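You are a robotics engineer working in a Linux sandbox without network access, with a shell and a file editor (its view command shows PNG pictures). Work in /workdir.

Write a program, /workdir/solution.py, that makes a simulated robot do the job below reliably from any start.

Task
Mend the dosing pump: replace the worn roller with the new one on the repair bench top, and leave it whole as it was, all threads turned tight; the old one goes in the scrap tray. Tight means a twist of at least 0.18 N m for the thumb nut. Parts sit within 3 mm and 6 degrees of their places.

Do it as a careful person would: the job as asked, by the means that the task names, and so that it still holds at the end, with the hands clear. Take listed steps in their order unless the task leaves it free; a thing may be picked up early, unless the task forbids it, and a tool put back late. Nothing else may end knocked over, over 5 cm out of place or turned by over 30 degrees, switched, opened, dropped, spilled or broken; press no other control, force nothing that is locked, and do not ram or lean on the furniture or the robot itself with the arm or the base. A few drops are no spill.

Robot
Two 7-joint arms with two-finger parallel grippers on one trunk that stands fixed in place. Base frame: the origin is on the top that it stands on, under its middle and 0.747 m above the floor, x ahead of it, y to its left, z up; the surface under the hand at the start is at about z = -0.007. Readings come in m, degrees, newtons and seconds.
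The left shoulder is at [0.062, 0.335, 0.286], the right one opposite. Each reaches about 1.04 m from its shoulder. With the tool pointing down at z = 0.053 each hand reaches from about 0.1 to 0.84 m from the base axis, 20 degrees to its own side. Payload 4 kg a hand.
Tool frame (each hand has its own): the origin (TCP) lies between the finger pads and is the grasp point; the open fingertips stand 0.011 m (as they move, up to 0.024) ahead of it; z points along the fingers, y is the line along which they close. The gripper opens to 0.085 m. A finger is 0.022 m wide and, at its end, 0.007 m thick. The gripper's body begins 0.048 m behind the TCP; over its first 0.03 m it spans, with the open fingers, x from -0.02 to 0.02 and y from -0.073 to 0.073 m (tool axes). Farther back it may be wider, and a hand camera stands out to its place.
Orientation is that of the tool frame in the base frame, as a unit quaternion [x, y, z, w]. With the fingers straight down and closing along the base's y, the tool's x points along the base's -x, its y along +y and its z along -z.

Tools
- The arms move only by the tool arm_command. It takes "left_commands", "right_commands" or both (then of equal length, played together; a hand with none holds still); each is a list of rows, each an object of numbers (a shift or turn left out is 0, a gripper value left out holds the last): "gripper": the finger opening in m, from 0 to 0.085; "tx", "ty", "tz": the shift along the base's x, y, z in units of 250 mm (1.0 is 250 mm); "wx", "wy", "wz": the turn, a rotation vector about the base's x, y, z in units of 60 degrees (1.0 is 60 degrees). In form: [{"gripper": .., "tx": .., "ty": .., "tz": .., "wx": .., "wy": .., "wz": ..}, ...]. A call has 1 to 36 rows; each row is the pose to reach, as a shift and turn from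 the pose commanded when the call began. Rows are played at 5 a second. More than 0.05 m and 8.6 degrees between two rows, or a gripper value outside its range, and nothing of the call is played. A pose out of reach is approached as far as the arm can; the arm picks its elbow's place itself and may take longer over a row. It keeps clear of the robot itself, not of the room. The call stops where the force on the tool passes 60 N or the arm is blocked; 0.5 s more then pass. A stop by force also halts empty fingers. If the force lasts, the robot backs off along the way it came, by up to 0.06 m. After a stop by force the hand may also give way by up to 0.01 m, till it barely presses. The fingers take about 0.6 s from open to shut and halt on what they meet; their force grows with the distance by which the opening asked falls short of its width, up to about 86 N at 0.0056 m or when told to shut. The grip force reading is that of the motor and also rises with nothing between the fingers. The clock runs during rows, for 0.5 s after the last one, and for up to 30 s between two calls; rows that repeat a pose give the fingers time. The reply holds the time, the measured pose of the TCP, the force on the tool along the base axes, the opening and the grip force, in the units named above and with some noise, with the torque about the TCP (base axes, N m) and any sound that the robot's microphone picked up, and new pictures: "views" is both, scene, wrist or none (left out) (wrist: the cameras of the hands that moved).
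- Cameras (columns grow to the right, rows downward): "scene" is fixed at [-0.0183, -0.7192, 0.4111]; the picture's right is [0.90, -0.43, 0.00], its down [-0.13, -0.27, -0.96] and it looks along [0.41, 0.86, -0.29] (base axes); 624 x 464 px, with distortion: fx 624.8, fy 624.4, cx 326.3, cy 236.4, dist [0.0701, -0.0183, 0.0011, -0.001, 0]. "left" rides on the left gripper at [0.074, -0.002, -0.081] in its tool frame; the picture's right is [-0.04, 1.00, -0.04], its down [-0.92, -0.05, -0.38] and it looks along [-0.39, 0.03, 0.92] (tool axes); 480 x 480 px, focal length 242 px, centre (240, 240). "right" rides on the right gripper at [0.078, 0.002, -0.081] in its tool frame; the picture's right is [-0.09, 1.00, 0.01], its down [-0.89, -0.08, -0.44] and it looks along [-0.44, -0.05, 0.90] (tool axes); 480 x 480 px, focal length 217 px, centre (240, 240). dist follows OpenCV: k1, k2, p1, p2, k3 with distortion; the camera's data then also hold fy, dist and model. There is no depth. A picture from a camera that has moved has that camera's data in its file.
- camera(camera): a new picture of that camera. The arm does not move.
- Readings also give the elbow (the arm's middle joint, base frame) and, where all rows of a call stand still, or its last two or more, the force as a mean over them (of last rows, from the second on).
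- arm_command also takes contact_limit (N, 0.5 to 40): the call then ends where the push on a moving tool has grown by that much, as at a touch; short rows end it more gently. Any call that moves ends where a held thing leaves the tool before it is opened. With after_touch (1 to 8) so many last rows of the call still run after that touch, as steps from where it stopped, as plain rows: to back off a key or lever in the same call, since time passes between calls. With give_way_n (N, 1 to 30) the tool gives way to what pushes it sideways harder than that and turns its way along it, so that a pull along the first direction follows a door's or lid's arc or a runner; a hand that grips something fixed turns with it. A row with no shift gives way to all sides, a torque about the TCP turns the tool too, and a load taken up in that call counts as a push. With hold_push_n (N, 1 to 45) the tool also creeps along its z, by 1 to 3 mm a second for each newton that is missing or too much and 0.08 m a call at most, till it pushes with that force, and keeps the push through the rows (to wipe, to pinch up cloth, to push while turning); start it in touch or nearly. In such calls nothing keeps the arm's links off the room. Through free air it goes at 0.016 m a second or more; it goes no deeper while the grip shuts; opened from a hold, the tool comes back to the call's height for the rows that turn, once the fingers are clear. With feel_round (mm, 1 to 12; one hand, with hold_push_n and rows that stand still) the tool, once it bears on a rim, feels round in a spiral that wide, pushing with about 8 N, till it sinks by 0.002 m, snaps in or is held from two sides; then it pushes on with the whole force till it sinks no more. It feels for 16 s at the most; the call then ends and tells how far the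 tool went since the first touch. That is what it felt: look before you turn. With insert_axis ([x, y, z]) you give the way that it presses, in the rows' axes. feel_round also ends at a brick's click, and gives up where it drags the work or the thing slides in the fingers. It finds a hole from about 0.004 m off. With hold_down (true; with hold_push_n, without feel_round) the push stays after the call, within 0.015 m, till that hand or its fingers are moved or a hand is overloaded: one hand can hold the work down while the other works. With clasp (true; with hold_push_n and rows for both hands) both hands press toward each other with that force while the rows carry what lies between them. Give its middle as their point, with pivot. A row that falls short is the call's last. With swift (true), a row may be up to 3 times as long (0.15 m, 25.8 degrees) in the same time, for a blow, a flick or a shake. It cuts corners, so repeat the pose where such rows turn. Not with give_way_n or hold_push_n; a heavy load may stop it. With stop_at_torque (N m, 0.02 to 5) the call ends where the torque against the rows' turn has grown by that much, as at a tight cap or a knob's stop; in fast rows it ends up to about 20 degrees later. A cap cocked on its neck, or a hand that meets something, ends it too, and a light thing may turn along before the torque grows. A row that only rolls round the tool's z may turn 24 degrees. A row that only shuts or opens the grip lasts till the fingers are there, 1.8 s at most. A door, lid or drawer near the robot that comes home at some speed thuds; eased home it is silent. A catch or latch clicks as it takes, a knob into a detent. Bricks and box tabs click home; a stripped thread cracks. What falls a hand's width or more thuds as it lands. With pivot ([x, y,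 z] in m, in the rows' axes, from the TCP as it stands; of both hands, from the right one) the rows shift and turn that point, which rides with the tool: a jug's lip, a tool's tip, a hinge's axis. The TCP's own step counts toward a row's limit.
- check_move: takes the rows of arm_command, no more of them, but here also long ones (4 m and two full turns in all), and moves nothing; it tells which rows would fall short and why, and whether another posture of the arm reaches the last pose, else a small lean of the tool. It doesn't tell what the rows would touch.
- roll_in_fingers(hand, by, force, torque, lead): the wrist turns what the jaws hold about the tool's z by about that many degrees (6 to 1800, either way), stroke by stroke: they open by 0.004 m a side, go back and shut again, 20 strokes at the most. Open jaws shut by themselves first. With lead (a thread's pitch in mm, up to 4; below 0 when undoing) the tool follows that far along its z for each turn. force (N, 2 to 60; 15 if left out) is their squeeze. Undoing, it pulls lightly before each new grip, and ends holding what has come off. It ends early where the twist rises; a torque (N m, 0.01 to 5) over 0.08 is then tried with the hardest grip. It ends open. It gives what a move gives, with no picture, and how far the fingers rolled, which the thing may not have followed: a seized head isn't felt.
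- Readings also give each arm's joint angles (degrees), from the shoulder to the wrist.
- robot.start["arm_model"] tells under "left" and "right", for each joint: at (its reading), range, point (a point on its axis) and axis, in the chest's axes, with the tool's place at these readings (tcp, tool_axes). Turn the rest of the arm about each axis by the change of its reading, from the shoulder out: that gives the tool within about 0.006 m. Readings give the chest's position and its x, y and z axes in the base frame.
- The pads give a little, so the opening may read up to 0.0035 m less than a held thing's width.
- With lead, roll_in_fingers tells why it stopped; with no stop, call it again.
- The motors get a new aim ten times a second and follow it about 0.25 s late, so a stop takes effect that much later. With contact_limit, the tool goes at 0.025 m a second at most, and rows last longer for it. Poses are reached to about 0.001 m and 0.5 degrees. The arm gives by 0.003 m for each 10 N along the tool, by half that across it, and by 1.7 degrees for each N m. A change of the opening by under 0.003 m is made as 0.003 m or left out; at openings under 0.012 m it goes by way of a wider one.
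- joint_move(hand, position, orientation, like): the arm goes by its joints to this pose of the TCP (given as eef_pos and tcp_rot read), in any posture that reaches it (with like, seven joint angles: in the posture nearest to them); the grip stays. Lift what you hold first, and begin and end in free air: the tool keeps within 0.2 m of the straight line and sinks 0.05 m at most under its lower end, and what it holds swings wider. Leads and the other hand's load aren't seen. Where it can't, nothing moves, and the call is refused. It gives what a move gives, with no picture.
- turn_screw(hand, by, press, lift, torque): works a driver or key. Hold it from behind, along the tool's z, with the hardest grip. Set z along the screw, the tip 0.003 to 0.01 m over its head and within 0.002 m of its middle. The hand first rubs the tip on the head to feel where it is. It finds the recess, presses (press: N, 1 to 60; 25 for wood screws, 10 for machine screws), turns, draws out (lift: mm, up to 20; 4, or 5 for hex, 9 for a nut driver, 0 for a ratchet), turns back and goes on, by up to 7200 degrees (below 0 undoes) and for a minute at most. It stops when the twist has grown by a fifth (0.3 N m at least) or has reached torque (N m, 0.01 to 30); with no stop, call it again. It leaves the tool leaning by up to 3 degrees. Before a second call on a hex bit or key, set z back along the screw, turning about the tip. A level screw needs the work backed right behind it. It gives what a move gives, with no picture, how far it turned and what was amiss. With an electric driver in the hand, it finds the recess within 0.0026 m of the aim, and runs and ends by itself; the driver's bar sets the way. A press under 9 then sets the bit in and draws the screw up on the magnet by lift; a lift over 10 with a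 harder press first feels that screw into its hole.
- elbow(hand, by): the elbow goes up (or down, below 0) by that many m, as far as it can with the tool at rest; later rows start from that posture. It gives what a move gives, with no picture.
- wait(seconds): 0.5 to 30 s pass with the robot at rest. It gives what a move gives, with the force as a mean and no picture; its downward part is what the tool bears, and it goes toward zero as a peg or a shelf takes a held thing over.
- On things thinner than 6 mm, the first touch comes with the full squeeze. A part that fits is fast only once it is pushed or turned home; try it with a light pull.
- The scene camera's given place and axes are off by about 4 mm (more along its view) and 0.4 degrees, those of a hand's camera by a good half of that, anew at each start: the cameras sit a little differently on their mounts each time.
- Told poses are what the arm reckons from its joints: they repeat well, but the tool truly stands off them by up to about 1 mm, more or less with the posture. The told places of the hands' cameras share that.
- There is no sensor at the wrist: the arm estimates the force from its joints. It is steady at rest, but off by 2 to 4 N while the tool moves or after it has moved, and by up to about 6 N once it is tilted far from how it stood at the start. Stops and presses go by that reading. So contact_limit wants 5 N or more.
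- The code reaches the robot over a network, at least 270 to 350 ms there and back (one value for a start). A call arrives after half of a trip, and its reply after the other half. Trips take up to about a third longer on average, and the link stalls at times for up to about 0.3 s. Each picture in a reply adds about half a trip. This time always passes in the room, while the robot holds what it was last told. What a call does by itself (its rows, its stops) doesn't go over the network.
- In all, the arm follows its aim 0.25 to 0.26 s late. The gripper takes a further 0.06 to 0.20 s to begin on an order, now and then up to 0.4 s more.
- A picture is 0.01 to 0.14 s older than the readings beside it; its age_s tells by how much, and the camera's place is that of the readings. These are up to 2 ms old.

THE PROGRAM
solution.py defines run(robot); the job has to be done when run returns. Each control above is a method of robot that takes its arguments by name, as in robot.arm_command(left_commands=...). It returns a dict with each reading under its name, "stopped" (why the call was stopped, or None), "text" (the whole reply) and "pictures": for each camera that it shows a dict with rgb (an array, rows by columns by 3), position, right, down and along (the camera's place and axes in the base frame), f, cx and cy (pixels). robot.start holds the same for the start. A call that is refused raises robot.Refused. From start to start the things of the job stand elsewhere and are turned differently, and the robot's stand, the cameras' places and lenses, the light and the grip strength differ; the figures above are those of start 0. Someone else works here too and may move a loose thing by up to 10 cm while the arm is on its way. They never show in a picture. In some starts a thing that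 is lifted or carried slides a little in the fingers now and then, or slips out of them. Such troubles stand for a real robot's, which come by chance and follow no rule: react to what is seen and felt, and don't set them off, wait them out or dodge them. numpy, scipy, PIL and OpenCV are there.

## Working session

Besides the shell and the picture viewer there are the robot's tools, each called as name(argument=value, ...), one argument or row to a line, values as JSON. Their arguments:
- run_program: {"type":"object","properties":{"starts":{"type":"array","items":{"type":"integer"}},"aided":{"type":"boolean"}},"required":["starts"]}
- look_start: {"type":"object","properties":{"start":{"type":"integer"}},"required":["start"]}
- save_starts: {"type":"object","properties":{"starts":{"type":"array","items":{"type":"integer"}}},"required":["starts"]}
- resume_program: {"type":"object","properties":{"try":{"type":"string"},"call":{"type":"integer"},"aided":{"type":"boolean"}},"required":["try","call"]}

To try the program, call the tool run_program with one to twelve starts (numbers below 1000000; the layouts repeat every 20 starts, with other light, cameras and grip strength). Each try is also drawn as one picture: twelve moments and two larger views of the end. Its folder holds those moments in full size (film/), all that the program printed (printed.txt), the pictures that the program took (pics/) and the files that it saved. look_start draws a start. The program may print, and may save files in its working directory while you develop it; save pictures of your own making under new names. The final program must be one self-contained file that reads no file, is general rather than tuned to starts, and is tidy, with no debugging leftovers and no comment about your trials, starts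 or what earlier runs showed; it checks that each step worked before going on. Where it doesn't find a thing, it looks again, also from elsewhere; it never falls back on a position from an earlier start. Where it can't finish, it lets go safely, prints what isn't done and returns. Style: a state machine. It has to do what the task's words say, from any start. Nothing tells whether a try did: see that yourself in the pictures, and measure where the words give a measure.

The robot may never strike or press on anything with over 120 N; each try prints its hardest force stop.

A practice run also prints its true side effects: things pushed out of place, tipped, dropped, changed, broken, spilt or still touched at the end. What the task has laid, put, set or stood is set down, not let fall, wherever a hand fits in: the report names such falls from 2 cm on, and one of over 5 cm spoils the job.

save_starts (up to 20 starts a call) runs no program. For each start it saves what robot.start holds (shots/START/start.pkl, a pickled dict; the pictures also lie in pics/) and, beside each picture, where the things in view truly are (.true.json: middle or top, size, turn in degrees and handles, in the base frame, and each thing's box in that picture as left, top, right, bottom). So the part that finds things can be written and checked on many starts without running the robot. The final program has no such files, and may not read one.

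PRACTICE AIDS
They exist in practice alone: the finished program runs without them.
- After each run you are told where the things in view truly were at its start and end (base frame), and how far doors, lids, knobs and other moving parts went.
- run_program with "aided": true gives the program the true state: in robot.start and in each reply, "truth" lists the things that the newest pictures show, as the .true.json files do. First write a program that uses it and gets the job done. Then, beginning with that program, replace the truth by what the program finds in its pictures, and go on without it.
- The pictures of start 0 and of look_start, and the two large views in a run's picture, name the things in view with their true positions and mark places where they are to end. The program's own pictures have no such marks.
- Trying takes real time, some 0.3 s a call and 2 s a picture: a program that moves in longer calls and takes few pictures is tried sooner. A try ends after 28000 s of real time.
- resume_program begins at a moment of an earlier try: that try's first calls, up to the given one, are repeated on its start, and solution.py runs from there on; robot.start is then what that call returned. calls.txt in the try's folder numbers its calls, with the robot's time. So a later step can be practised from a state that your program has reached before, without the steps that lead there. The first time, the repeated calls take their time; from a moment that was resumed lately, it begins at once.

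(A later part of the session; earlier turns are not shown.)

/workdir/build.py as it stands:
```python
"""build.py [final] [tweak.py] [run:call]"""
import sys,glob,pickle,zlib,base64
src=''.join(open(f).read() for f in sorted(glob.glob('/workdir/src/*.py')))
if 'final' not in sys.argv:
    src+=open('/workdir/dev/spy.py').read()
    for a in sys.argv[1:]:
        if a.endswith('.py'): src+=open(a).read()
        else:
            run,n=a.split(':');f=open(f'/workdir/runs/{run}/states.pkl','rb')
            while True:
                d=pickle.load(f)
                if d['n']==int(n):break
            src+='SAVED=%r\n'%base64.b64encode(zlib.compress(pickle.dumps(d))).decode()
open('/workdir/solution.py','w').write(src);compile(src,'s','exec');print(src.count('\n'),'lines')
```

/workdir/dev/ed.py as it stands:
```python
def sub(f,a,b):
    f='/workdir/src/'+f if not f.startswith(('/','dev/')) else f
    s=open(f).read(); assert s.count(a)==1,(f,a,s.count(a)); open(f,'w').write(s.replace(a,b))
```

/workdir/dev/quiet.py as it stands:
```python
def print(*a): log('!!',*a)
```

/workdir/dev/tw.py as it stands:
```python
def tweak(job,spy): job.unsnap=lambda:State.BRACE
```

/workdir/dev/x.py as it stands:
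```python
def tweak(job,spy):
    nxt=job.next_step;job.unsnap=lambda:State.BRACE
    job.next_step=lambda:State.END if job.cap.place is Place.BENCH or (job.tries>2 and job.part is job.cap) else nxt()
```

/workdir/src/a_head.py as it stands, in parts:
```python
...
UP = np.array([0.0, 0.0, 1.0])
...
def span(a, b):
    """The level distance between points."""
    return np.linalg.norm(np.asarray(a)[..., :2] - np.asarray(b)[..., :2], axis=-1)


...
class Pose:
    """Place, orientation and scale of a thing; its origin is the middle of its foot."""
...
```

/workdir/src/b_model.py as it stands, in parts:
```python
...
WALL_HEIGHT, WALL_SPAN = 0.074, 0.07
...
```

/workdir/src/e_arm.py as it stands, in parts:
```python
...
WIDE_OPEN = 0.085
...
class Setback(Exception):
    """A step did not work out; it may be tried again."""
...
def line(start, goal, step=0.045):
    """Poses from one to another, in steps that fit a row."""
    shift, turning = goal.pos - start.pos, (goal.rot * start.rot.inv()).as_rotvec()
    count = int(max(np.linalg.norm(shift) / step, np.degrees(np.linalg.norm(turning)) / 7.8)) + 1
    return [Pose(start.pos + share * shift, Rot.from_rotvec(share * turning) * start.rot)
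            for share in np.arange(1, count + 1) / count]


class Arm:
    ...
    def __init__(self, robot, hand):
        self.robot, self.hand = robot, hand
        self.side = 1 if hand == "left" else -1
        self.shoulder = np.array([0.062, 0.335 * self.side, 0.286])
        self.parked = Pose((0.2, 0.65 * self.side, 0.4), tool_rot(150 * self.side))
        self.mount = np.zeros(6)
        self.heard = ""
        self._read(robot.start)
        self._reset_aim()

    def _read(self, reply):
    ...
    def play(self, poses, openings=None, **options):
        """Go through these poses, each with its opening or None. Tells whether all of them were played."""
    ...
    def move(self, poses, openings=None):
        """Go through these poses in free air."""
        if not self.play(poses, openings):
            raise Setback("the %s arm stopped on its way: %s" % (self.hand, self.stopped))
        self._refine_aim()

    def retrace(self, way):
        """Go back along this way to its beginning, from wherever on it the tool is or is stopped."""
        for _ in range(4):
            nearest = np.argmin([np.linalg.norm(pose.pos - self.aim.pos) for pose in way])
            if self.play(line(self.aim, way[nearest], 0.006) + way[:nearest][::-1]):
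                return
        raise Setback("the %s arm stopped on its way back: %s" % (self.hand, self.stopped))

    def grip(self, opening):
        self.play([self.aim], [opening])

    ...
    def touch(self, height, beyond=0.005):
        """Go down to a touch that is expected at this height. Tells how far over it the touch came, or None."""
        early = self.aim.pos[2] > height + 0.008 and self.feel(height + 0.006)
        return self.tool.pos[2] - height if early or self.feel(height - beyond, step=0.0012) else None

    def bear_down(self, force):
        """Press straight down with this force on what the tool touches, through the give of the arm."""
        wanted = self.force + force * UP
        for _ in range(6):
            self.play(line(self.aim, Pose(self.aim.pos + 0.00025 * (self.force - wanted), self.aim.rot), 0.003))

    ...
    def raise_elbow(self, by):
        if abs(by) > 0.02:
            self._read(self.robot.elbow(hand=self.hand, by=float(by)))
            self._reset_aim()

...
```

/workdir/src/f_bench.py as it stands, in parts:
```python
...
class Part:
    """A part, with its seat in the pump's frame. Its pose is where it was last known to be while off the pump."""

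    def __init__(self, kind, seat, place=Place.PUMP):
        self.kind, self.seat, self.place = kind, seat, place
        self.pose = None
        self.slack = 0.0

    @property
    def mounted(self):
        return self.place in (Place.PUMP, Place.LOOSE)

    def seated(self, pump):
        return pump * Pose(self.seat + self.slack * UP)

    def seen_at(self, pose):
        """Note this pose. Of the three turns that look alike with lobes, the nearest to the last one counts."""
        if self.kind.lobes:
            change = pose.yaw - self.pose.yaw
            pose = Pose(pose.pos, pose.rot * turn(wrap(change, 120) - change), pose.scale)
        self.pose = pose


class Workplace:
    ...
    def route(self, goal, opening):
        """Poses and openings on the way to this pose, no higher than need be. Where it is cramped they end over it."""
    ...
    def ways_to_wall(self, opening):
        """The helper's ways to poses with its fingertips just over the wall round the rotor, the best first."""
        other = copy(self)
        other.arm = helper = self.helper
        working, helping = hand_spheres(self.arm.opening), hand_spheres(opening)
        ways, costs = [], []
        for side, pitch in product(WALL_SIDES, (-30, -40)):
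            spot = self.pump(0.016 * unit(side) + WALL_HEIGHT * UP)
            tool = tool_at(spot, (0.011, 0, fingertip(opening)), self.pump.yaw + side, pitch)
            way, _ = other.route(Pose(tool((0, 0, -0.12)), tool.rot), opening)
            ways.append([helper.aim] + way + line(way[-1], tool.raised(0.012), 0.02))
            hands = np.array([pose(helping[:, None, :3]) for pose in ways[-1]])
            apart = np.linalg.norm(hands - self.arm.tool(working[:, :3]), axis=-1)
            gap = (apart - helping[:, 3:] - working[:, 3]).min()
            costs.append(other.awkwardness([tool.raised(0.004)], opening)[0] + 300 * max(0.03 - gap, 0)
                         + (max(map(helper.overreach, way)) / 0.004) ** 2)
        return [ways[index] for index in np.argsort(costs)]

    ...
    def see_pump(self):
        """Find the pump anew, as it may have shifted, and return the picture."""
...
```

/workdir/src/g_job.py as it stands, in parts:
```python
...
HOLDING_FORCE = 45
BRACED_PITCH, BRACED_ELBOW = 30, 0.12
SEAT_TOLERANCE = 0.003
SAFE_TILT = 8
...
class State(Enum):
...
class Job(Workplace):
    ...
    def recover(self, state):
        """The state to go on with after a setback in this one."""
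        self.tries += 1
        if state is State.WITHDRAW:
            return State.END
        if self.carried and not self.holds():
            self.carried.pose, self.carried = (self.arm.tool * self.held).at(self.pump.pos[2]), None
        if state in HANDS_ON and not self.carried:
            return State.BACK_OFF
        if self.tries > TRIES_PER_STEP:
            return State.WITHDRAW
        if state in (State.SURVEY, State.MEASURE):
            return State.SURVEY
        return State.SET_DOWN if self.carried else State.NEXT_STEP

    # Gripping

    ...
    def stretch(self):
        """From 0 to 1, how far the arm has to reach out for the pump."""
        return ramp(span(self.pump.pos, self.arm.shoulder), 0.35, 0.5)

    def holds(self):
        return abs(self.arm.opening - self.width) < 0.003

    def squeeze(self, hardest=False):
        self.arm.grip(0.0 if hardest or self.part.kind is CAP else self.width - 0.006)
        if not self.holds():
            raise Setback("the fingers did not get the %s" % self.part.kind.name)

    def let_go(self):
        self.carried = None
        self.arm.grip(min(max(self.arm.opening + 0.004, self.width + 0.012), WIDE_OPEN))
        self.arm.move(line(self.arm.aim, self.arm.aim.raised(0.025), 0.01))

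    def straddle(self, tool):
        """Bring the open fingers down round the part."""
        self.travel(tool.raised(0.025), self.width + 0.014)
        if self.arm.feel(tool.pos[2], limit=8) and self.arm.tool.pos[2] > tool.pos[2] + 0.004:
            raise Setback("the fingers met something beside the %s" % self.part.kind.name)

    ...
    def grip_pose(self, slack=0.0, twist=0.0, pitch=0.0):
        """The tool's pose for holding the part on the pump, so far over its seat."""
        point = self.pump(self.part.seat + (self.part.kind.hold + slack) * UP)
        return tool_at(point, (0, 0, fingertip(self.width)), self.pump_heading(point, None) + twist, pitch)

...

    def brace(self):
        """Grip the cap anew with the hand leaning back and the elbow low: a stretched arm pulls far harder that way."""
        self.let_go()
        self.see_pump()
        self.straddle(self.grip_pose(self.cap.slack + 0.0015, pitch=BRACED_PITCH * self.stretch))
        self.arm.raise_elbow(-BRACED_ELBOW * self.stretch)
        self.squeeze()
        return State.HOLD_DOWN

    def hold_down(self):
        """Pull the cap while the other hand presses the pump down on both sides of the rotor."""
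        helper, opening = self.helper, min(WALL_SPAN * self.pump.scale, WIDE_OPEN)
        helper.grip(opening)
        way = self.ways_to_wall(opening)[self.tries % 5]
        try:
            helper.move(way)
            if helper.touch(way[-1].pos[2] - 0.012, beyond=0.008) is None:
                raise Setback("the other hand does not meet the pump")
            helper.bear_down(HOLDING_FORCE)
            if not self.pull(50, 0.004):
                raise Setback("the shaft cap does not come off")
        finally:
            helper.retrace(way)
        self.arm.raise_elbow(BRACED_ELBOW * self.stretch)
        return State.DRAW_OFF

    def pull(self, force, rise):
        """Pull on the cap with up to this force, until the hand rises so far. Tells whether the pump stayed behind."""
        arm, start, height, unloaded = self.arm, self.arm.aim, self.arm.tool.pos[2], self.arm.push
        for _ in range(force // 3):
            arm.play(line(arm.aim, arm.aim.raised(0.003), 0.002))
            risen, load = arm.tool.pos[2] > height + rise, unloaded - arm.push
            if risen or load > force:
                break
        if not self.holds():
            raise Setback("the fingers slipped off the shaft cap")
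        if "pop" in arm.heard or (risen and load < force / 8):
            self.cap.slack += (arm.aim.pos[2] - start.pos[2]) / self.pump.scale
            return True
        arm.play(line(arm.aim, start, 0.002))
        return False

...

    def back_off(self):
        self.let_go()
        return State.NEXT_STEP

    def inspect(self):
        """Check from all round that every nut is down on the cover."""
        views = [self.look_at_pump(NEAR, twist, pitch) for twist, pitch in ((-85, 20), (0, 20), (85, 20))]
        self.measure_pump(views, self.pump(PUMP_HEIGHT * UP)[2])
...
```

```bash
cd /workdir && cat > /tmp/e3.py <<'EOF'
exec(open('/workdir/dev/ed.py').read())
s=open('/workdir/src/g_job.py').read()
a=s.index('    def brace(self):');b=s.index('    def pull(self, force, rise):')
sub('g_job.py',s[a:b],'''    def brace(self):
        """Grip the cap anew, with the hand leaning away from where the other one is to come."""
        self.let_go()
        self.see_pump()
        twist, pitch, drop = self.bracing
        self.straddle(self.grip_pose(self.cap.slack + 0.0015, twist, pitch))
        self.arm.raise_elbow(-drop)
        self.squeeze()
        return State.HOLD_DOWN

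    def hold_down(self):
        """Pull the cap while the other hand presses the pump down on both sides of the rotor."""
        helper, opening = self.helper, min(WALL_SPAN * self.pump.scale, WIDE_OPEN)
        helper.grip(opening)
        way = self.ways_to_wall(opening)[self.tries % 5]
        helper.go_in(way)
        if helper.touch(way[-1].pos[2] - 0.012, beyond=0.008) is None:
            raise Setback("the other hand does not meet the pump")
        helper.bear_down(HOLDING_FORCE)
        if not self.pull(50, 0.004):
            raise Setback("the shaft cap does not come off")
        helper.go_back()
        self.arm.raise_elbow(self.bracing[2])
        return State.DRAW_OFF

''')
a=s.index('    @property\n    def stretch(self):');b=s.index('    def holds(self):')
sub('g_job.py',s[a:b],'''    @property
    def bracing(self):
        """Twist, pitch and drop of the elbow for a hard pull, which a stretched arm only manages with its elbow low."""
        reach = span(self.pump.pos, self.arm.shoulder)
        return [np.interp(reach, (0.35, 0.5), ends) for ends in ((-70 * self.arm.side, 0), (22, 30), (0, 0.12))]

''')
sub('g_job.py','BRACED_PITCH, BRACED_ELBOW = 30, 0.12\n','')
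sub('g_job.py','''    def back_off(self):
        self.let_go()
''','''    def back_off(self):
        """Let go, and if the other hand is at the pump, make room for it to leave."""
        self.let_go()
        if self.helper.way_in:
            self.arm.play(line(self.arm.aim, self.arm.aim * Pose(-0.04 * UP)))
            self.helper.go_back()
''')
sub('g_job.py','''            return State.SURVEY
        return State.SET_DOWN if''','''            return State.SURVEY
        if self.helper.way_in:
            return State.BACK_OFF
        return State.SET_DOWN if''')
s=open('/workdir/src/e_arm.py').read()
a=s.index('    def retrace(self, way):');b=s.index('    def grip(self, opening):')
sub('e_arm.py',s[a:b],'''    def go_in(self, way):
        self.way_in = way
        self.move(way)

    def go_back(self):
        """Go back along the way in, from wherever on it the tool is or gets stopped."""
        for _ in range(4):
            nearest = np.argmin([np.linalg.norm(pose.pos - self.aim.pos) for pose in self.way_in])
            if self.play(line(self.aim, self.way_in[nearest], 0.006) + self.way_in[:nearest][::-1]):
                self.way_in = []
                return
        raise Setback("the %s arm stopped on its way back: %s" % (self.hand, self.stopped))

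''')
sub('e_arm.py','''        self.heard = ""
        self._read(robot.start)''','''        self.heard, self.way_in = "", []
        self._read(robot.start)''')
sub('f_bench.py','other.route(Pose(tool((0, 0, -0.12)), tool.rot), opening)','other.route(tool * Pose(-0.12 * UP), opening)')
EOF
python3 /tmp/e3.py; python3 build.py dev/quiet.py dev/x.py 036_start80:140
```

```text
1776 lines
```

resume_program(
  try="036_start80",
  call=140,
  aided=true,
)

```text
start 80: the program ran to its end; ended at 611 s after 37 calls; force stops 0; side effects: none; picture: runs/039_start80/film.png
truly, at the start (base frame, m): roller middle [0.412, -0.19, 0.006], turned -104.0 degrees; roller middle [0.304, -0.146, 0.071], turned -84.0 degrees; roller middle [0.299, -0.102, 0.071], turned -84.0 degrees; rotor plate middle [0.282, -0.126, 0.092], turned -84.0 degrees; pump cover middle [0.3, -0.124, 0.093], turned -84.0 degrees; shaft cap middle [0.289, -0.126, 0.108], turned -84.0 degrees; thumb nut middle [0.351, -0.119, 0.092], turned -84.0 degrees; thumb nut middle [0.251, -0.075, 0.094], turned -58.0 degrees; thumb nut middle [0.263, -0.183, 0.092], turned -84.0 degrees; worn roller middle [0.263, -0.128, 0.071], turned -84.0 degrees; head scrap top [0.358, 0.172, -0.003], turned -97.0 degrees; leaflet middle [0.602, -0.06, 0.124], turned -88.0 degrees; pump body middle [0.287, -0.126, 0.052], turned -84.0 degrees; scrap tray middle [0.358, 0.172, 0.008], turned -97.0 degrees; leaflet middle [0.855, -0.103, 0.124], turned 85.0 degrees
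truly, at the end (base frame, m): roller middle [0.412, -0.19, 0.006], turned -104.0 degrees; roller middle [0.3, -0.103, 0.071], turned -84.0 degrees; rotor plate middle [0.284, -0.127, 0.092], turned -84.0 degrees; pump cover middle [0.311, -0.621, 0.02], turned -174.0 degrees; shaft cap middle [0.229, 0.27, 0.0], turned -121.0 degrees; thumb nut middle [0.23, 0.071, 0.014], turned -97.0 degrees; thumb nut middle [0.159, 0.16, 0.014], turned -81.0 degrees; thumb nut middle [0.438, -0.35, 0.014], turned -165.0 degrees; worn roller middle [0.265, -0.129, 0.071], turned -94.0 degrees; head scrap top [0.358, 0.172, -0.003], turned -97.0 degrees; scrap tray middle [0.358, 0.172, 0.008], turned -97.0 degrees; pump body middle [0.288, -0.126, 0.052], turned -84.0 degrees
```

```bash
cd /workdir && grep -A45 '# BRACE' runs/039_start80/log.txt | cut -c1-190 | head -40
```

```text
# BRACE shaft cap call 145 real 8
  146 grip<let_go<brace 1 t544 [291.0 -126.1 128.1] h42.3 p-0 w29.2 g0 F[-1 -1 1] T-0.13 q48,16,8,127,-4,37,5 e1 
  147 let_go<brace 3 t545 [290.8 -125.8 153.0] h42.5 p-0 w29.2 g0 F[-1 -0 -0] T-0.12 q49,13,9,125,-3,42,4 e1 
  148 travel<look 4 t548 [257.5 -157.3 182.9] h42.3 p0 w85.1 g0 F[-1 -1 0] T-0.19 q49,4,8,129,-1,47,2 e0 
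  149 PIC right
 = pump [290.8 -126.5 -7.4] y-84.36 s1.0011 [0.0 0.0 0.0] [1.2 0.8 3.8] | true [289.0 -127.0] y-84.0 t0 z[-0.007, 0.11]
  150 travel<straddle 12 t552 [294.6 -134.6 152.3] h112.2 p22 w30.8 g0 F[-2 -2 2] T-0.27 q-1,16,-22,128,-25,40,112 e-8 
  151 feel<straddle<brace 2 t554 [294.0 -134.6 127.5] h112.2 p22 w30.8 g0 F[-1 -1 3] T-0.19 q-1,20,-23,130,-26,34,113 e-10 
  152 grip<squeeze<brace 1 t555 [294.1 -135.0 127.6] h112.2 p22 w16.4 g93 F[-0 -1 3] T-0.27 q-1,20,-23,130,-26,34,113 e-9 
# HOLD_DOWN shaft cap call 152 real 17
  153 grip<hold_down 1 t556 [199.3 649.9 400.5] h150.0 p-0 w70.4 g0 F[1 -0 1] T-0.01 q-30,5,42,86,-3,91,-79 e-2 
  154 go_in<hold_down 36 t566 [303.2 -98.7 110.7] h65.6 p-40 w70.4 g0 F[-1 1 1] T-0.08 q25,39,-17,113,-59,34,-52 e15 
  155 go_in<hold_down 1 t567 [297.9 -110.0 97.9] h65.7 p-40 w70.4 g0 F[0 0 -0] T-0.11 q26,41,-18,113,-61,32,-50 e16 
  156 feel<touch<hold_down 1 t568 [298.2 -110.3 91.5] h65.7 p-40 w70.4 g0 F[1 1 1] T-0.28 q26,42,-18,113,-61,31,-49 e16 
  157 feel<touch<hold_down 12 t571 [298.3 -109.7 84.9] h65.6 p-40 w70.4 g0 F[0 2 1] T-0.10 q26,43,-19,113,-62,30,-48 e17 TOUCH10
  158 bear_down<hold_down 4 t573 [300.7 -111.9 83.8] h64.8 p-41 w71.3 g6 F[0 2 21] T0.02 q25,43,-20,113,-64,29,-46 e17 
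  159 bear_down<hold_down 3 t575 [305.0 -115.4 81.0] h63.6 p-40 w70.7 g9 F[4 -3 24] T-0.04 q24,44,-21,113,-65,27,-43 e18 
  160 bear_down<hold_down 2 t576 [304.1 -116.0 78.6] h64.1 p-41 w71.3 g10 F[4 -4 29] T-0.11 q25,44,-20,112,-64,28,-44 e18 
  161 bear_down<hold_down 2 t577 [304.4 -116.4 78.2] h64.2 p-41 w71.6 g16 F[3 1 40] T-0.26 q25,44,-20,112,-63,29,-45 e18 
  162 bear_down<hold_down 1 t578 [304.8 -116.6 78.1] h64.3 p-41 w72.0 g17 F[2 3 42] T-0.31 q25,45,-19,112,-63,29,-46 e17 
  163 bear_down<hold_down 1 t579 [304.9 -116.7 78.0] h64.3 p-41 w72.0 g17 F[2 3 45] T-0.39 q25,45,-19,111,-63,30,-46 e18 
  164 pull<hold_down 2 t580 [294.3 -134.9 130.7] h112.2 p22 w16.4 g93 F[-1 -1 2] T-0.25 q-1,20,-23,130,-26,35,113 e-9  heard: pop
  165 pull<hold_down 2 t581 [294.2 -135.0 133.8] h112.2 p22 w16.4 g92 F[-1 -1 2] T-0.35 q-1,19,-23,130,-26,36,113 e-9 
  166 go_back<hold_down 36 t584 [299.3 -111.8 80.8] h65.8 p-40 w70.0 g0 F[0 0 1] T-0.25 q25,44,-19,113,-63,29,-47 e17 stopped in row 5 (left hand): the held thing left the tool; the commande
  167 go_back<hold_down 36 t592 [230.3 641.1 344.3] h146.2 p-2 w70.0 g0 F[1 -0 0] T-0.01 q-28,6,40,94,-6,82,-77 e-2 
  168 go_back<hold_down 3 t594 [200.2 650.0 400.3] h150.1 p-0 w70.0 g0 F[-1 0 0] T0.01 q-30,5,42,85,-3,91,-79 e-2 
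# DRAW_OFF shaft cap call 168 real 98
  169 feel<draw_off 5 t596 [294.6 -135.0 141.6] h112.2 p22 w16.4 g93 F[-1 -1 1] T-0.30 q-1,18,-23,129,-25,38,112 e-9 
  170 feel<draw_off 4 t597 [294.4 -134.4 151.5] h112.2 p22 w16.4 g92 F[-2 -1 0] T-0.24 q-2,16,-23,128,-25,40,111 e-8 
# SET_DOWN shaft cap call 170 real 101
  171 travel<lay 16 t602 [227.3 262.0 48.5] h74.5 p22 w16.4 g93 F[-2 1 1] T-0.19 q83,46,14,96,-32,20,28 e4 
  172 feel<touch<lay 2 t603 [227.4 261.5 25.0] h74.6 p22 w16.4 g93 F[-2 1 2] T-0.15 q81,48,12,96,-33,16,29 e4 
  173 feel<touch<lay 16 t606 [227.4 261.6 20.4] h74.6 p22 w16.4 g93 F[-2 -0 2] T-0.27 q81,49,11,96,-33,16,29 e3 TOUCH8
  174 grip<let_go<lay 1 t607 [227.4 261.7 20.3] h74.6 p22 w29.2 g0 F[-2 0 2] T-0.25 q81,49,11,96,-33,16,29 e3 
  175 let_go<lay 3 t608 [227.7 261.2 45.6] h74.6 p22 w29.2 g0 F[-2 1 1] T-0.31 q82,46,14,96,-32,19,28 e4 
  176 travel<look 6 t610 [217.9 226.2 128.6] h74.1 p-0 w85.1 g0 F[-2 -1 -0] T-0.24 q82,46,16,72,-13,64,9 e4 
  177 PIC right
 = part shaft cap True ASTRAY [229.8 270.1 -7.5] y-122.2 t0 ax76 | true [229.0 270.0] y-121.0 t0 z[-0.007, 0.007]
!! Not done: the shaft cap is not upright on the bench; the rotor plate is not upright on the bench; the worn roller is not in the scrap tray; the new roller is not on the pump; the rotor pl
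```

```bash
cd /workdir && python3 build.py dev/quiet.py dev/tw.py; awk 'length>120' src/*.py; df -h /workdir | tail -1
```

```text
1773 lines
/dev/vda        252G  3.5G   78G   5% /
```

run_program(
  starts=[100,103,104,116,118,119,102,105,111,108,106,114],
  aided=true,
)

```text
start 100: the program ran to its end; ended at 2278 s after 667 calls; force stops 0; side effects: head base was pushed out of place; picture: runs/040_start100/film.png
truly, at the start (base frame, m): roller middle [0.412, -0.19, 0.006], turned -104.0 degrees; roller middle [0.304, -0.146, 0.071], turned -84.0 degrees; roller middle [0.299, -0.102, 0.071], turned -84.0 degrees; rotor plate middle [0.282, -0.126, 0.092], turned -84.0 degrees; pump cover middle [0.3, -0.124, 0.093], turned -84.0 degrees; shaft cap middle [0.289, -0.126, 0.108], turned -84.0 degrees; thumb nut middle [0.351, -0.119, 0.092], turned -84.0 degrees; thumb nut middle [0.251, -0.075, 0.094], turned -58.0 degrees; thumb nut middle [0.263, -0.183, 0.092], turned -84.0 degrees; worn roller middle [0.263, -0.128, 0.071], turned -84.0 degrees; head scrap top [0.358, 0.172, -0.003], turned -97.0 degrees; leaflet middle [0.602, -0.06, 0.124], turned -88.0 degrees; scrap tray middle [0.358, 0.172, 0.008], turned -97.0 degrees; pump body middle [0.287, -0.126, 0.052], turned -84.0 degrees; leaflet middle [0.855, -0.103, 0.124], turned 85.0 degrees
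truly, at the end (base frame, m): roller middle [0.254, -0.014, 0.071], turned 30.0 degrees; roller middle [0.227, 0.021, 0.071], turned 67.0 degrees; roller middle [0.21, -0.02, 0.071], turned 67.0 degrees; rotor plate middle [0.236, -0.007, 0.092], turned 67.0 degrees; pump cover middle [0.22, -0.001, 0.093], turned 66.0 degrees; shaft cap middle [0.23, -0.005, 0.108], turned -5.0 degrees; thumb nut middle [0.173, 0.021, 0.092], turned 27.0 degrees; thumb nut middle [0.238, -0.067, 0.092], turned -85.0 degrees; thumb nut middle [0.281, 0.033, 0.092], turned 28.0 degrees; worn roller middle [0.353, 0.162, 0.01], turned -23.0 degrees; head scrap top [0.358, 0.172, -0.003], turned -97.0 degrees; pump body middle [0.232, -0.005, 0.052], turned 67.0 degrees; scrap tray middle [0.358, 0.172, 0.008], turned -97.0 degrees

start 103: the program ran to its end; ended at 1315 s after 396 calls; force stops 0; side effects: none; picture: runs/040_start103/film.png
truly, at the start (base frame, m): roller middle [0.446, -0.209, 0.003], turned -161.0 degrees; roller middle [0.319, -0.119, 0.069], turned -78.0 degrees; roller middle [0.309, -0.075, 0.069], turned -78.0 degrees; rotor plate middle [0.295, -0.101, 0.09], turned -78.0 degrees; pump cover middle [0.313, -0.097, 0.092], turned -78.0 degrees; shaft cap middle [0.301, -0.1, 0.107], turned -78.0 degrees; thumb nut middle [0.364, -0.086, 0.091], turned -78.0 degrees; thumb nut middle [0.258, -0.052, 0.092], turned -62.0 degrees; thumb nut middle [0.282, -0.161, 0.091], turned -78.0 degrees; worn roller middle [0.276, -0.105, 0.069], turned -78.0 degrees; head scrap top [0.363, 0.187, -0.006], turned -110.0 degrees; leaflet middle [0.599, -0.005, 0.13], turned -81.0 degrees; scrap tray middle [0.363, 0.187, 0.005], turned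 -110.0 degrees; pump body middle [0.3, -0.1, 0.049], turned -78.0 degrees
truly, at the end (base frame, m): roller middle [0.28, -0.104, 0.069], turned -167.0 degrees; roller middle [0.323, -0.118, 0.069], turned -79.0 degrees; roller middle [0.314, -0.075, 0.069], turned -79.0 degrees; rotor plate middle [0.3, -0.1, 0.09], turned -79.0 degrees; pump cover middle [0.317, -0.096, 0.092], turned -78.0 degrees; shaft cap middle [0.305, -0.099, 0.107], turned -149.0 degrees; thumb nut middle [0.368, -0.086, 0.091], turned 38.0 degrees; thumb nut middle [0.263, -0.051, 0.091], turned 42.0 degrees; thumb nut middle [0.285, -0.16, 0.091], turned 10.0 degrees; worn roller middle [0.365, 0.191, 0.007], turned -30.0 degrees; head scrap top [0.363, 0.187, -0.006], turned -110.0 degrees; pump body middle [0.304, -0.099, 0.049], turned -78.0 degrees; leaflet middle [0.599, -0.005, 0.13], turned -81.0 degrees; scrap tray middle [0.363, 0.187, 0.005], turned -110.0 degrees

start 104: the program ran to its end; ended at 1444 s after 439 calls; force stops 0; side effects: none; picture: runs/040_start104/film.png
truly, at the start (base frame, m): roller middle [0.085, -0.101, 0.007], turned 113.0 degrees; roller middle [0.323, -0.126, 0.078], turned -94.0 degrees; roller middle [0.326, -0.078, 0.078], turned -94.0 degrees; rotor plate middle [0.304, -0.1, 0.1], turned -94.0 degrees; pump cover middle [0.324, -0.102, 0.102], turned -94.0 degrees; shaft cap middle [0.311, -0.101, 0.118], turned -94.0 degrees; thumb nut middle [0.379, -0.106, 0.102], turned -177.0 degrees; thumb nut middle [0.281, -0.039, 0.103], turned 166.0 degrees; thumb nut middle [0.273, -0.158, 0.101], turned 51.0 degrees; worn roller middle [0.283, -0.099, 0.078], turned -94.0 degrees; head scrap top [0.195,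 0.139, -0.003], turned -56.0 degrees; leaflet middle [0.578, -0.004, 0.121], turned -89.0 degrees; pump body middle [0.309, -0.101, 0.056], turned -94.0 degrees
truly, at the end (base frame, m): roller middle [0.287, -0.096, 0.078], turned 66.0 degrees; roller middle [0.325, -0.125, 0.078], turned -98.0 degrees; roller middle [0.331, -0.077, 0.078], turned -98.0 degrees; rotor plate middle [0.308, -0.098, 0.1], turned -97.0 degrees; pump cover middle [0.327, -0.1, 0.102], turned -98.0 degrees; shaft cap middle [0.314, -0.099, 0.118], turned -168.0 degrees; thumb nut middle [0.382, -0.108, 0.101], turned -157.0 degrees; thumb nut middle [0.289, -0.035, 0.101], turned 164.0 degrees; thumb nut middle [0.272, -0.153, 0.101], turned 57.0 degrees; worn roller middle [0.196, 0.149, 0.011], turned -16.0 degrees; head scrap top [0.195, 0.14, -0.003], turned -56.0 degrees; pump body middle [0.313, -0.099, 0.056], turned -98.0 degrees; leaflet middle [0.578, -0.004, 0.121], turned -89.0 degrees

start 116: the program ran to its end; ended at 1491 s after 458 calls; force stops 0; side effects: none; picture: runs/040_start116/film.png
truly, at the start (base frame, m): roller middle [0.577, 0.109, 0.003], turned 142.0 degrees; roller middle [0.436, -0.085, 0.066], turned 6.0 degrees; roller middle [0.393, -0.089, 0.066], turned 6.0 degrees; rotor plate middle [0.416, -0.106, 0.086], turned 6.0 degrees; pump cover middle [0.414, -0.088, 0.088], turned 6.0 degrees; shaft cap middle [0.416, -0.099, 0.102], turned 6.0 degrees; thumb nut middle [0.409, -0.039, 0.088], turned -141.0 degrees; thumb nut middle [0.366, -0.136, 0.087], turned 6.0 degrees; thumb nut middle [0.472, -0.124, 0.087], turned 6.0 degrees; worn roller middle [0.418, -0.124, 0.066], turned 6.0 degrees; head scrap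 top [0.203, -0.098, -0.005], turned -24.0 degrees; leaflet middle [0.306, 0.13, 0.118], turned -1.0 degrees; pump body middle [0.416, -0.101, 0.047], turned 6.0 degrees; scrap tray middle [0.203, -0.098, 0.005], turned -24.0 degrees
truly, at the end (base frame, m): roller middle [0.419, -0.123, 0.066], turned -168.0 degrees; roller middle [0.436, -0.085, 0.066], turned 6.0 degrees; roller middle [0.393, -0.089, 0.066], turned 5.0 degrees; rotor plate middle [0.417, -0.105, 0.086], turned 6.0 degrees; pump cover middle [0.415, -0.088, 0.088], turned 6.0 degrees; shaft cap middle [0.416, -0.099, 0.102], turned -27.0 degrees; thumb nut middle [0.409, -0.038, 0.087], turned -26.0 degrees; thumb nut middle [0.366, -0.135, 0.087], turned 74.0 degrees; thumb nut middle [0.472, -0.124, 0.087], turned 88.0 degrees; worn roller middle [0.198, -0.104, 0.007], turned -34.0 degrees; head scrap top [0.203, -0.098, -0.005], turned -24.0 degrees; pump body middle [0.416, -0.101, 0.047], turned 6.0 degrees; leaflet middle [0.306, 0.13, 0.118], turned -1.0 degrees; leaflet middle [0.421, 0.533, 0.118], turned -172.0 degrees; scrap tray middle [0.203, -0.098, 0.005], turned -24.0 degrees

start 118: the program ran to its end; ended at 1365 s after 426 calls; force stops 0; side effects: none; picture: runs/040_start118/film.png
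truly, at the start (base frame, m): roller middle [0.66, -0.069, 0.007], turned 27.0 degrees; roller middle [0.525, 0.009, 0.075], turned -15.0 degrees; roller middle [0.48, 0.021, 0.075], turned -15.0 degrees; rotor plate middle [0.498, -0.004, 0.096], turned -15.0 degrees; pump cover middle [0.503, 0.014, 0.098], turned -15.0 degrees; shaft cap middle [0.499, 0.002, 0.113], turned -15.0 degrees; thumb nut middle [0.517, 0.066, 0.097], turned -15.0 degrees; thumb nut middle [0.435, -0.015, 0.098], turned -110.0 degrees; thumb nut middle [0.546, -0.045, 0.097], turned -15.0 degrees; worn roller middle [0.492, -0.024, 0.075], turned -15.0 degrees; head scrap top [0.275, -0.055, -0.003], turned 55.0 degrees; leaflet middle [0.578, 0.304, 0.125], turned -10.0 degrees; pump body middle [0.499, 0.001, 0.054], turned -15.0 degrees; scrap tray middle [0.275, -0.055, 0.008], turned 55.0 degrees
truly, at the end (base frame, m): roller middle [0.493, -0.024, 0.075], turned 78.0 degrees; roller middle [0.525, 0.009, 0.075], turned -10.0 degrees; roller middle [0.481, 0.021, 0.075], turned -16.0 degrees; rotor plate middle [0.498, -0.004, 0.096], turned -15.0 degrees; pump cover middle [0.504, 0.014, 0.098], turned -15.0 degrees; shaft cap middle [0.5, 0.002, 0.113], turned -33.0 degrees; thumb nut middle [0.517, 0.066, 0.097], turned -9.0 degrees; thumb nut middle [0.436, -0.014, 0.097], turned -106.0 degrees; thumb nut middle [0.546, -0.045, 0.097], turned -26.0 degrees; worn roller middle [0.268, -0.063, 0.011], turned -37.0 degrees; head scrap top [0.275, -0.055, -0.003], turned 55.0 degrees; pump body middle [0.499, 0.001, 0.054], turned -15.0 degrees; leaflet middle [0.392, 0.61, 0.125], turned -164.0 degrees; scrap tray middle [0.275, -0.055, 0.008], turned 55.0 degrees

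start 119: the program ran to its end; ended at 1334 s after 422 calls; force stops 0; side effects: none; picture: runs/040_start119/film.png
truly, at the start (base frame, m): roller middle [0.791, -0.01, 0.004], turned 72.0 degrees; roller middle [0.531, -0.027, 0.067], turned -18.0 degrees; roller middle [0.49, -0.014, 0.067], turned -18.0 degrees; rotor plate middle [0.505, -0.038, 0.088], turned -18.0 degrees; pump cover middle [0.51, -0.021, 0.089], turned -18.0 degrees; shaft cap middle [0.507, -0.033, 0.103], turned -18.0 degrees; thumb nut middle [0.525, 0.026, 0.088], turned -18.0 degrees; thumb nut middle [0.446, -0.046, 0.088], turned -18.0 degrees; thumb nut middle [0.548, -0.078, 0.088], turned -18.0 degrees; worn roller middle [0.499, -0.056, 0.067], turned -18.0 degrees; head scrap top [0.291, -0.003, -0.005], turned 33.0 degrees; leaflet middle [0.472, 0.223, 0.119], turned -7.0 degrees; pump body middle [0.506, -0.034, 0.048], turned -18.0 degrees; scrap tray middle [0.291, -0.003, 0.006], turned 33.0 degrees
truly, at the end (base frame, m): roller middle [0.499, -0.057, 0.067], turned 120.0 degrees; roller middle [0.531, -0.027, 0.067], turned -18.0 degrees; roller middle [0.49, -0.014, 0.067], turned -18.0 degrees; rotor plate middle [0.505, -0.038, 0.088], turned -18.0 degrees; pump cover middle [0.511, -0.022, 0.089], turned -18.0 degrees; shaft cap middle [0.507, -0.033, 0.103], turned -16.0 degrees; thumb nut middle [0.525, 0.026, 0.088], turned 41.0 degrees; thumb nut middle [0.446, -0.046, 0.088], turned 55.0 degrees; thumb nut middle [0.548, -0.078, 0.088], turned 47.0 degrees; worn roller middle [0.295, 0.002, 0.008], turned -36.0 degrees; head scrap top [0.291, -0.003, -0.005], turned 33.0 degrees; pump body middle [0.506, -0.034, 0.048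], turned -18.0 degrees; scrap tray middle [0.291, -0.003, 0.006], turned 33.0 degrees; leaflet middle [0.472, 0.223, 0.119], turned -7.0 degrees

start 102: the program ran to its end; ended at 1380 s after 437 calls; force stops 0; side effects: none; picture: runs/040_start102/film.png
truly, at the start (base frame, m): roller middle [0.16, 0.061, 0.008], turned -162.0 degrees; roller middle [0.382, -0.039, 0.078], turned 160.0 degrees; roller middle [0.427, -0.055, 0.078], turned 160.0 degrees; rotor plate middle [0.411, -0.028, 0.1], turned 160.0 degrees; pump cover middle [0.405, -0.046, 0.101], turned 160.0 degrees; shaft cap middle [0.409, -0.034, 0.117], turned 160.0 degrees; thumb nut middle [0.386, -0.098, 0.1], turned 160.0 degrees; thumb nut middle [0.476, -0.022, 0.1], turned 160.0 degrees; thumb nut middle [0.366, 0.018, 0.102], turned -27.0 degrees; worn roller middle [0.418, -0.008, 0.078], turned 160.0 degrees; head scrap top [0.656, -0.007, -0.002], turned -139.0 degrees; leaflet middle [0.406, -0.31, 0.129], turned 176.0 degrees; pump body middle [0.41, -0.033, 0.056], turned 160.0 degrees
truly, at the end (base frame, m): roller middle [0.417, -0.011, 0.078], turned 113.0 degrees; roller middle [0.381, -0.041, 0.078], turned 159.0 degrees; roller middle [0.426, -0.058, 0.078], turned 159.0 degrees; rotor plate middle [0.411, -0.031, 0.1], turned 159.0 degrees; pump cover middle [0.403, -0.049, 0.101], turned 159.0 degrees; shaft cap middle [0.408, -0.036, 0.117], turned 161.0 degrees; thumb nut middle [0.384, -0.1, 0.1], turned 47.0 degrees; thumb nut middle [0.475, -0.026, 0.1], turned 53.0 degrees; thumb nut middle [0.365, 0.016, 0.1], turned -143.0 degrees; worn roller middle [0.668, -0.012, 0.012], turned -109.0 degrees; head scrap top [0.657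, -0.007, -0.002], turned -139.0 degrees; pump body middle [0.409, -0.035, 0.056], turned 159.0 degrees; leaflet middle [0.372, -0.64, 0.129], turned 11.0 degrees; brass piston middle [0.158, -0.859, 0.018], turned -3.0 degrees

start 105: the program ran to its end; ended at 1434 s after 420 calls; force stops 0; side effects: none; picture: runs/040_start105/film.png
truly, at the start (base frame, m): roller middle [0.467, -0.093, 0.012], turned 169.0 degrees; roller middle [0.517, 0.037, 0.082], turned -167.0 degrees; roller middle [0.563, 0.048, 0.082], turned -167.0 degrees; rotor plate middle [0.536, 0.063, 0.105], turned -167.0 degrees; pump cover middle [0.54, 0.043, 0.106], turned -167.0 degrees; shaft cap middle [0.537, 0.056, 0.122], turned -167.0 degrees; thumb nut middle [0.552, -0.01, 0.106], turned -110.0 degrees; thumb nut middle [0.587, 0.102, 0.107], turned 72.0 degrees; thumb nut middle [0.472, 0.076, 0.105], turned -167.0 degrees; worn roller middle [0.531, 0.083, 0.082], turned -167.0 degrees; head scrap top [0.733, 0.086, 0.002], turned -164.0 degrees; leaflet middle [0.471, -0.252, 0.141], turned 177.0 degrees; pump body middle [0.537, 0.057, 0.061], turned -167.0 degrees; scrap tray middle [0.733, 0.086, 0.013], turned -164.0 degrees
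truly, at the end (base frame, m): roller middle [0.533, 0.082, 0.082], turned 139.0 degrees; roller middle [0.519, 0.037, 0.082], turned 172.0 degrees; roller middle [0.565, 0.047, 0.082], turned -168.0 degrees; rotor plate middle [0.538, 0.062, 0.105], turned -167.0 degrees; pump cover middle [0.542, 0.044, 0.106], turned -167.0 degrees; shaft cap middle [0.539, 0.056, 0.122], turned -167.0 degrees; thumb nut middle [0.554, -0.01, 0.105], turned -14.0 degrees; thumb nut middle [0.588, 0.102, 0.105], turned 173.0 degrees; thumb nut middle [0.474, 0.076, 0.105], turned -72.0 degrees; worn roller middle [0.744, 0.083, 0.016], turned -108.0 degrees; head scrap top [0.734, 0.085, 0.002], turned -164.0 degrees; pump body middle [0.538, 0.057, 0.061], turned -167.0 degrees

start 111: the program ran to its end; ended at 1430 s after 425 calls; force stops 0; side effects: none; picture: runs/040_start111/film.png
truly, at the start (base frame, m): roller middle [0.394, 0.055, 0.012], turned -15.0 degrees; roller middle [0.505, 0.081, 0.076], turned -172.0 degrees; roller middle [0.549, 0.086, 0.076], turned -172.0 degrees; rotor plate middle [0.525, 0.102, 0.097], turned -172.0 degrees; pump cover middle [0.527, 0.085, 0.098], turned -172.0 degrees; shaft cap middle [0.526, 0.096, 0.113], turned -172.0 degrees; thumb nut middle [0.534, 0.034, 0.098], turned 102.0 degrees; thumb nut middle [0.575, 0.134, 0.097], turned -172.0 degrees; thumb nut middle [0.468, 0.12, 0.097], turned -172.0 degrees; worn roller middle [0.522, 0.121, 0.076], turned -172.0 degrees; head scrap top [0.824, 0.059, 0.003], turned -156.0 degrees; leaflet middle [0.464, -0.196, 0.134], turned -165.0 degrees; pump body middle [0.525, 0.098, 0.057], turned -172.0 degrees
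truly, at the end (base frame, m): roller middle [0.523, 0.119, 0.076], turned -56.0 degrees; roller middle [0.507, 0.078, 0.076], turned -170.0 degrees; roller middle [0.55, 0.084, 0.076], turned -172.0 degrees; rotor plate middle [0.526, 0.099, 0.097], turned -171.0 degrees; pump cover middle [0.528, 0.082, 0.098], turned -171.0 degrees; shaft cap middle [0.527, 0.093, 0.113], turned -171.0 degrees; thumb nut middle [0.536, 0.031, 0.097], turned 177.0 degrees; thumb nut middle [0.576, 0.132, 0.097], turned -129.0 degrees; thumb nut middle [0.469, 0.116, 0.097], turned -131.0 degrees; worn roller middle [0.834, 0.057, 0.016], turned -109.0 degrees; head scrap top [0.825, 0.059, 0.003], turned -156.0 degrees; pump body middle [0.527, 0.095, 0.057], turned -172.0 degrees; leaflet middle [0.464, -0.196, 0.134], turned -165.0 degrees; brass piston middle [0.376, -0.794, 0.022], turned 6.0 degrees

start 108: the program ran to its end; ended at 1325 s after 411 calls; force stops 0; side effects: none; picture: runs/040_start108/film.png
truly, at the start (base frame, m): roller middle [0.593, -0.021, 0.008], turned 143.0 degrees; roller middle [0.502, -0.004, 0.07], turned -9.0 degrees; roller middle [0.46, 0.003, 0.07], turned -9.0 degrees; rotor plate middle [0.478, -0.019, 0.09], turned -9.0 degrees; pump cover middle [0.481, -0.002, 0.091], turned -9.0 degrees; shaft cap middle [0.479, -0.013, 0.105], turned -9.0 degrees; thumb nut middle [0.489, 0.047, 0.09], turned -9.0 degrees; thumb nut middle [0.423, -0.034, 0.091], turned -125.0 degrees; thumb nut middle [0.526, -0.051, 0.091], turned 140.0 degrees; worn roller middle [0.475, -0.037, 0.07], turned -9.0 degrees; head scrap top [0.31, -0.15, -0.001], turned -37.0 degrees; leaflet middle [0.456, 0.218, 0.135], turned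 9.0 degrees; pump body middle [0.479, -0.014, 0.051], turned -9.0 degrees; scrap tray middle [0.31, -0.15, 0.01], turned -37.0 degrees
truly, at the end (base frame, m): roller middle [0.48, -0.032, 0.07], turned -169.0 degrees; roller middle [0.507, -0.001, 0.07], turned -11.0 degrees; roller middle [0.466, 0.007, 0.07], turned -29.0 degrees; rotor plate middle [0.483, -0.015, 0.09], turned -11.0 degrees; pump cover middle [0.486, 0.002, 0.091], turned -11.0 degrees; shaft cap middle [0.485, -0.009, 0.105], turned -10.0 degrees; thumb nut middle [0.496, 0.05, 0.09], turned -90.0 degrees; thumb nut middle [0.428, -0.028, 0.09], turned 163.0 degrees; thumb nut middle [0.53, -0.048, 0.09], turned 50.0 degrees; worn roller middle [0.305, -0.155, 0.012], turned -53.0 degrees; head scrap top [0.31, -0.15, -0.001], turned -37.0 degrees; pump body middle [0.484, -0.01, 0.051], turned -11.0 degrees; scrap tray middle [0.31, -0.15, 0.01], turned -37.0 degrees; leaflet middle [0.456, 0.218, 0.135], turned 9.0 degrees

start 106: the program ran to its end; ended at 1371 s after 411 calls; force stops 0; side effects: none; picture: runs/040_start106/film.png
truly, at the start (base frame, m): roller middle [0.387, 0.017, 0.01], turned -33.0 degrees; roller middle [0.513, -0.005, 0.081], turned -172.0 degrees; roller middle [0.56, 0.002, 0.081], turned -172.0 degrees; rotor plate middle [0.534, 0.019, 0.103], turned -172.0 degrees; pump cover middle [0.536, 0.0, 0.105], turned -172.0 degrees; shaft cap middle [0.535, 0.012, 0.12], turned -172.0 degrees; thumb nut middle [0.544, -0.055, 0.103], turned -172.0 degrees; thumb nut middle [0.589, 0.055, 0.104], turned 157.0 degrees; thumb nut middle [0.471, 0.038, 0.104], turned 42.0 degrees; worn roller middle [0.531, 0.04, 0.081], turned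 -172.0 degrees; head scrap top [0.795, 0.02, 0.0], turned 154.0 degrees; leaflet middle [0.406, -0.245, 0.123], turned -170.0 degrees; pump body middle [0.534, 0.014, 0.059], turned -172.0 degrees
truly, at the end (base frame, m): roller middle [0.531, 0.04, 0.081], turned -70.0 degrees; roller middle [0.513, -0.005, 0.081], turned -178.0 degrees; roller middle [0.561, 0.002, 0.081], turned -172.0 degrees; rotor plate middle [0.533, 0.019, 0.103], turned -172.0 degrees; pump cover middle [0.536, 0.0, 0.105], turned -172.0 degrees; shaft cap middle [0.535, 0.012, 0.12], turned -172.0 degrees; thumb nut middle [0.544, -0.056, 0.103], turned 178.0 degrees; thumb nut middle [0.589, 0.054, 0.103], turned 149.0 degrees; thumb nut middle [0.471, 0.038, 0.103], turned 34.0 degrees; worn roller middle [0.805, 0.017, 0.014], turned -113.0 degrees; head scrap top [0.796, 0.02, 0.0], turned 154.0 degrees; pump body middle [0.535, 0.014, 0.059], turned -172.0 degrees; brass piston middle [0.272, -0.848, 0.018], turned -2.0 degrees

start 114: the program ran to its end; ended at 1433 s after 415 calls; force stops 0; side effects: none; picture: runs/040_start114/film.png
truly, at the start (base frame, m): roller middle [0.371, -0.039, 0.012], turned 173.0 degrees; roller middle [0.474, -0.026, 0.082], turned -168.0 degrees; roller middle [0.521, -0.016, 0.082], turned -168.0 degrees; rotor plate middle [0.494, -0.001, 0.104], turned -168.0 degrees; pump cover middle [0.498, -0.02, 0.106], turned -168.0 degrees; shaft cap middle [0.495, -0.007, 0.122], turned -168.0 degrees; thumb nut middle [0.509, -0.074, 0.107], turned 115.0 degrees; thumb nut middle [0.546, 0.038, 0.107], turned 84.0 degrees; thumb nut middle [0.43, 0.014, 0.105], turned -168.0 degrees; worn roller middle [0.489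, 0.02, 0.082], turned -168.0 degrees; head scrap top [0.718, 0.087, 0.002], turned 167.0 degrees; leaflet middle [0.474, -0.3, 0.124], turned -177.0 degrees; pump body middle [0.495, -0.006, 0.061], turned -168.0 degrees
truly, at the end (base frame, m): roller middle [0.492, 0.016, 0.082], turned 129.0 degrees; roller middle [0.475, -0.029, 0.082], turned -173.0 degrees; roller middle [0.522, -0.02, 0.082], turned -168.0 degrees; rotor plate middle [0.495, -0.005, 0.104], turned -170.0 degrees; pump cover middle [0.498, -0.023, 0.106], turned -170.0 degrees; shaft cap middle [0.496, -0.011, 0.122], turned -171.0 degrees; thumb nut middle [0.508, -0.078, 0.105], turned 30.0 degrees; thumb nut middle [0.548, 0.032, 0.105], turned 8.0 degrees; thumb nut middle [0.432, 0.012, 0.105], turned 112.0 degrees; worn roller middle [0.726, 0.082, 0.016], turned -109.0 degrees; head scrap top [0.719, 0.086, 0.002], turned 167.0 degrees; pump body middle [0.496, -0.01, 0.061], turned -170.0 degrees; leaflet middle [0.488, -0.631, 0.124], turned 11.0 degrees; brass piston middle [0.208, -0.858, 0.02], turned -5.0 degrees
```

```bash
cd /workdir; for s in 100 103 104 116 118 119 102 105 111 108 106 114; do echo "== $s"; grep '^!!' runs/040_start$s/log.txt | grep -v mended | cut -c1-120; done; grep -n -E '^= pump|^ = pump|^#' runs/040_start100/log.txt | awk '/#/{l=$0} /= pump/{match($0,/true.*/); t=substr($0,RSTART,28); if(t!=p) print l, t; p=t}' | cut -c1-120
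```

```text
== 100
!! TIGHTEN: the right arm stopped on its way: out of reach
!! BACK_OFF: the right arm stopped on its way: out of reach
!! SEEK: the right arm stopped on its way: out of reach
== 103
== 104
!! FIT: the thumb nut does not go onto its seat
== 116
!! PICK_UP: the fingers did not get the new roller
== 118
!! PICK_UP: the fingers did not get the shaft cap
== 119
== 102
!! PICK_UP: the fingers did not get the new roller
== 105
== 111
!! SET_DOWN: the left arm stopped on its way: stopped in row 26 (left hand): the held thing left the tool; the commanded
== 108
== 106
== 114
11:# MEASURE  call 9 real 20 true [287.0 -126.0] y-84.0 t
87:# GRIP_ON_PUMP thumb nut call 68 real 392 true [287.0 -127.0] y-82.0 t
123:# GRIP_ON_PUMP thumb nut call 97 real 662 true [286.0 -126.0] y-80.0 t
159:# GRIP_ON_PUMP cover call 126 real 943 true [287.0 -125.0] y-79.0 t
226:# GRIP_ON_PUMP rotor plate call 178 real 1115 true [288.0 -122.0] y-79.0 t
284:# CHECK_SEAT new roller call 221 real 1193 true [289.0 -122.0] y-79.0 t
392:# CHECK_SEAT thumb nut call 295 real 1338 true [289.0 -123.0] y-79.0 t
420:# GRIP_ON_PUMP thumb nut call 314 real 1652 true [232.0 -7.0] y76.0 t0 z
461:# CHECK_SEAT thumb nut call 350 real 1989 true [229.0 -8.0] y80.0 t0 z
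479:# TIGHTEN thumb nut call 364 real 2165 true [233.0 -5.0] y77.0 t0 z
511:# CHECK_SEAT thumb nut call 389 real 2362 true [234.0 -5.0] y77.0 t0 z
529:# TIGHTEN thumb nut call 403 real 2514 true [233.0 0.0] y73.0 t0 z[
809:# TIGHTEN thumb nut call 649 real 3148 true [232.0 -5.0] y67.0 t0 z
```

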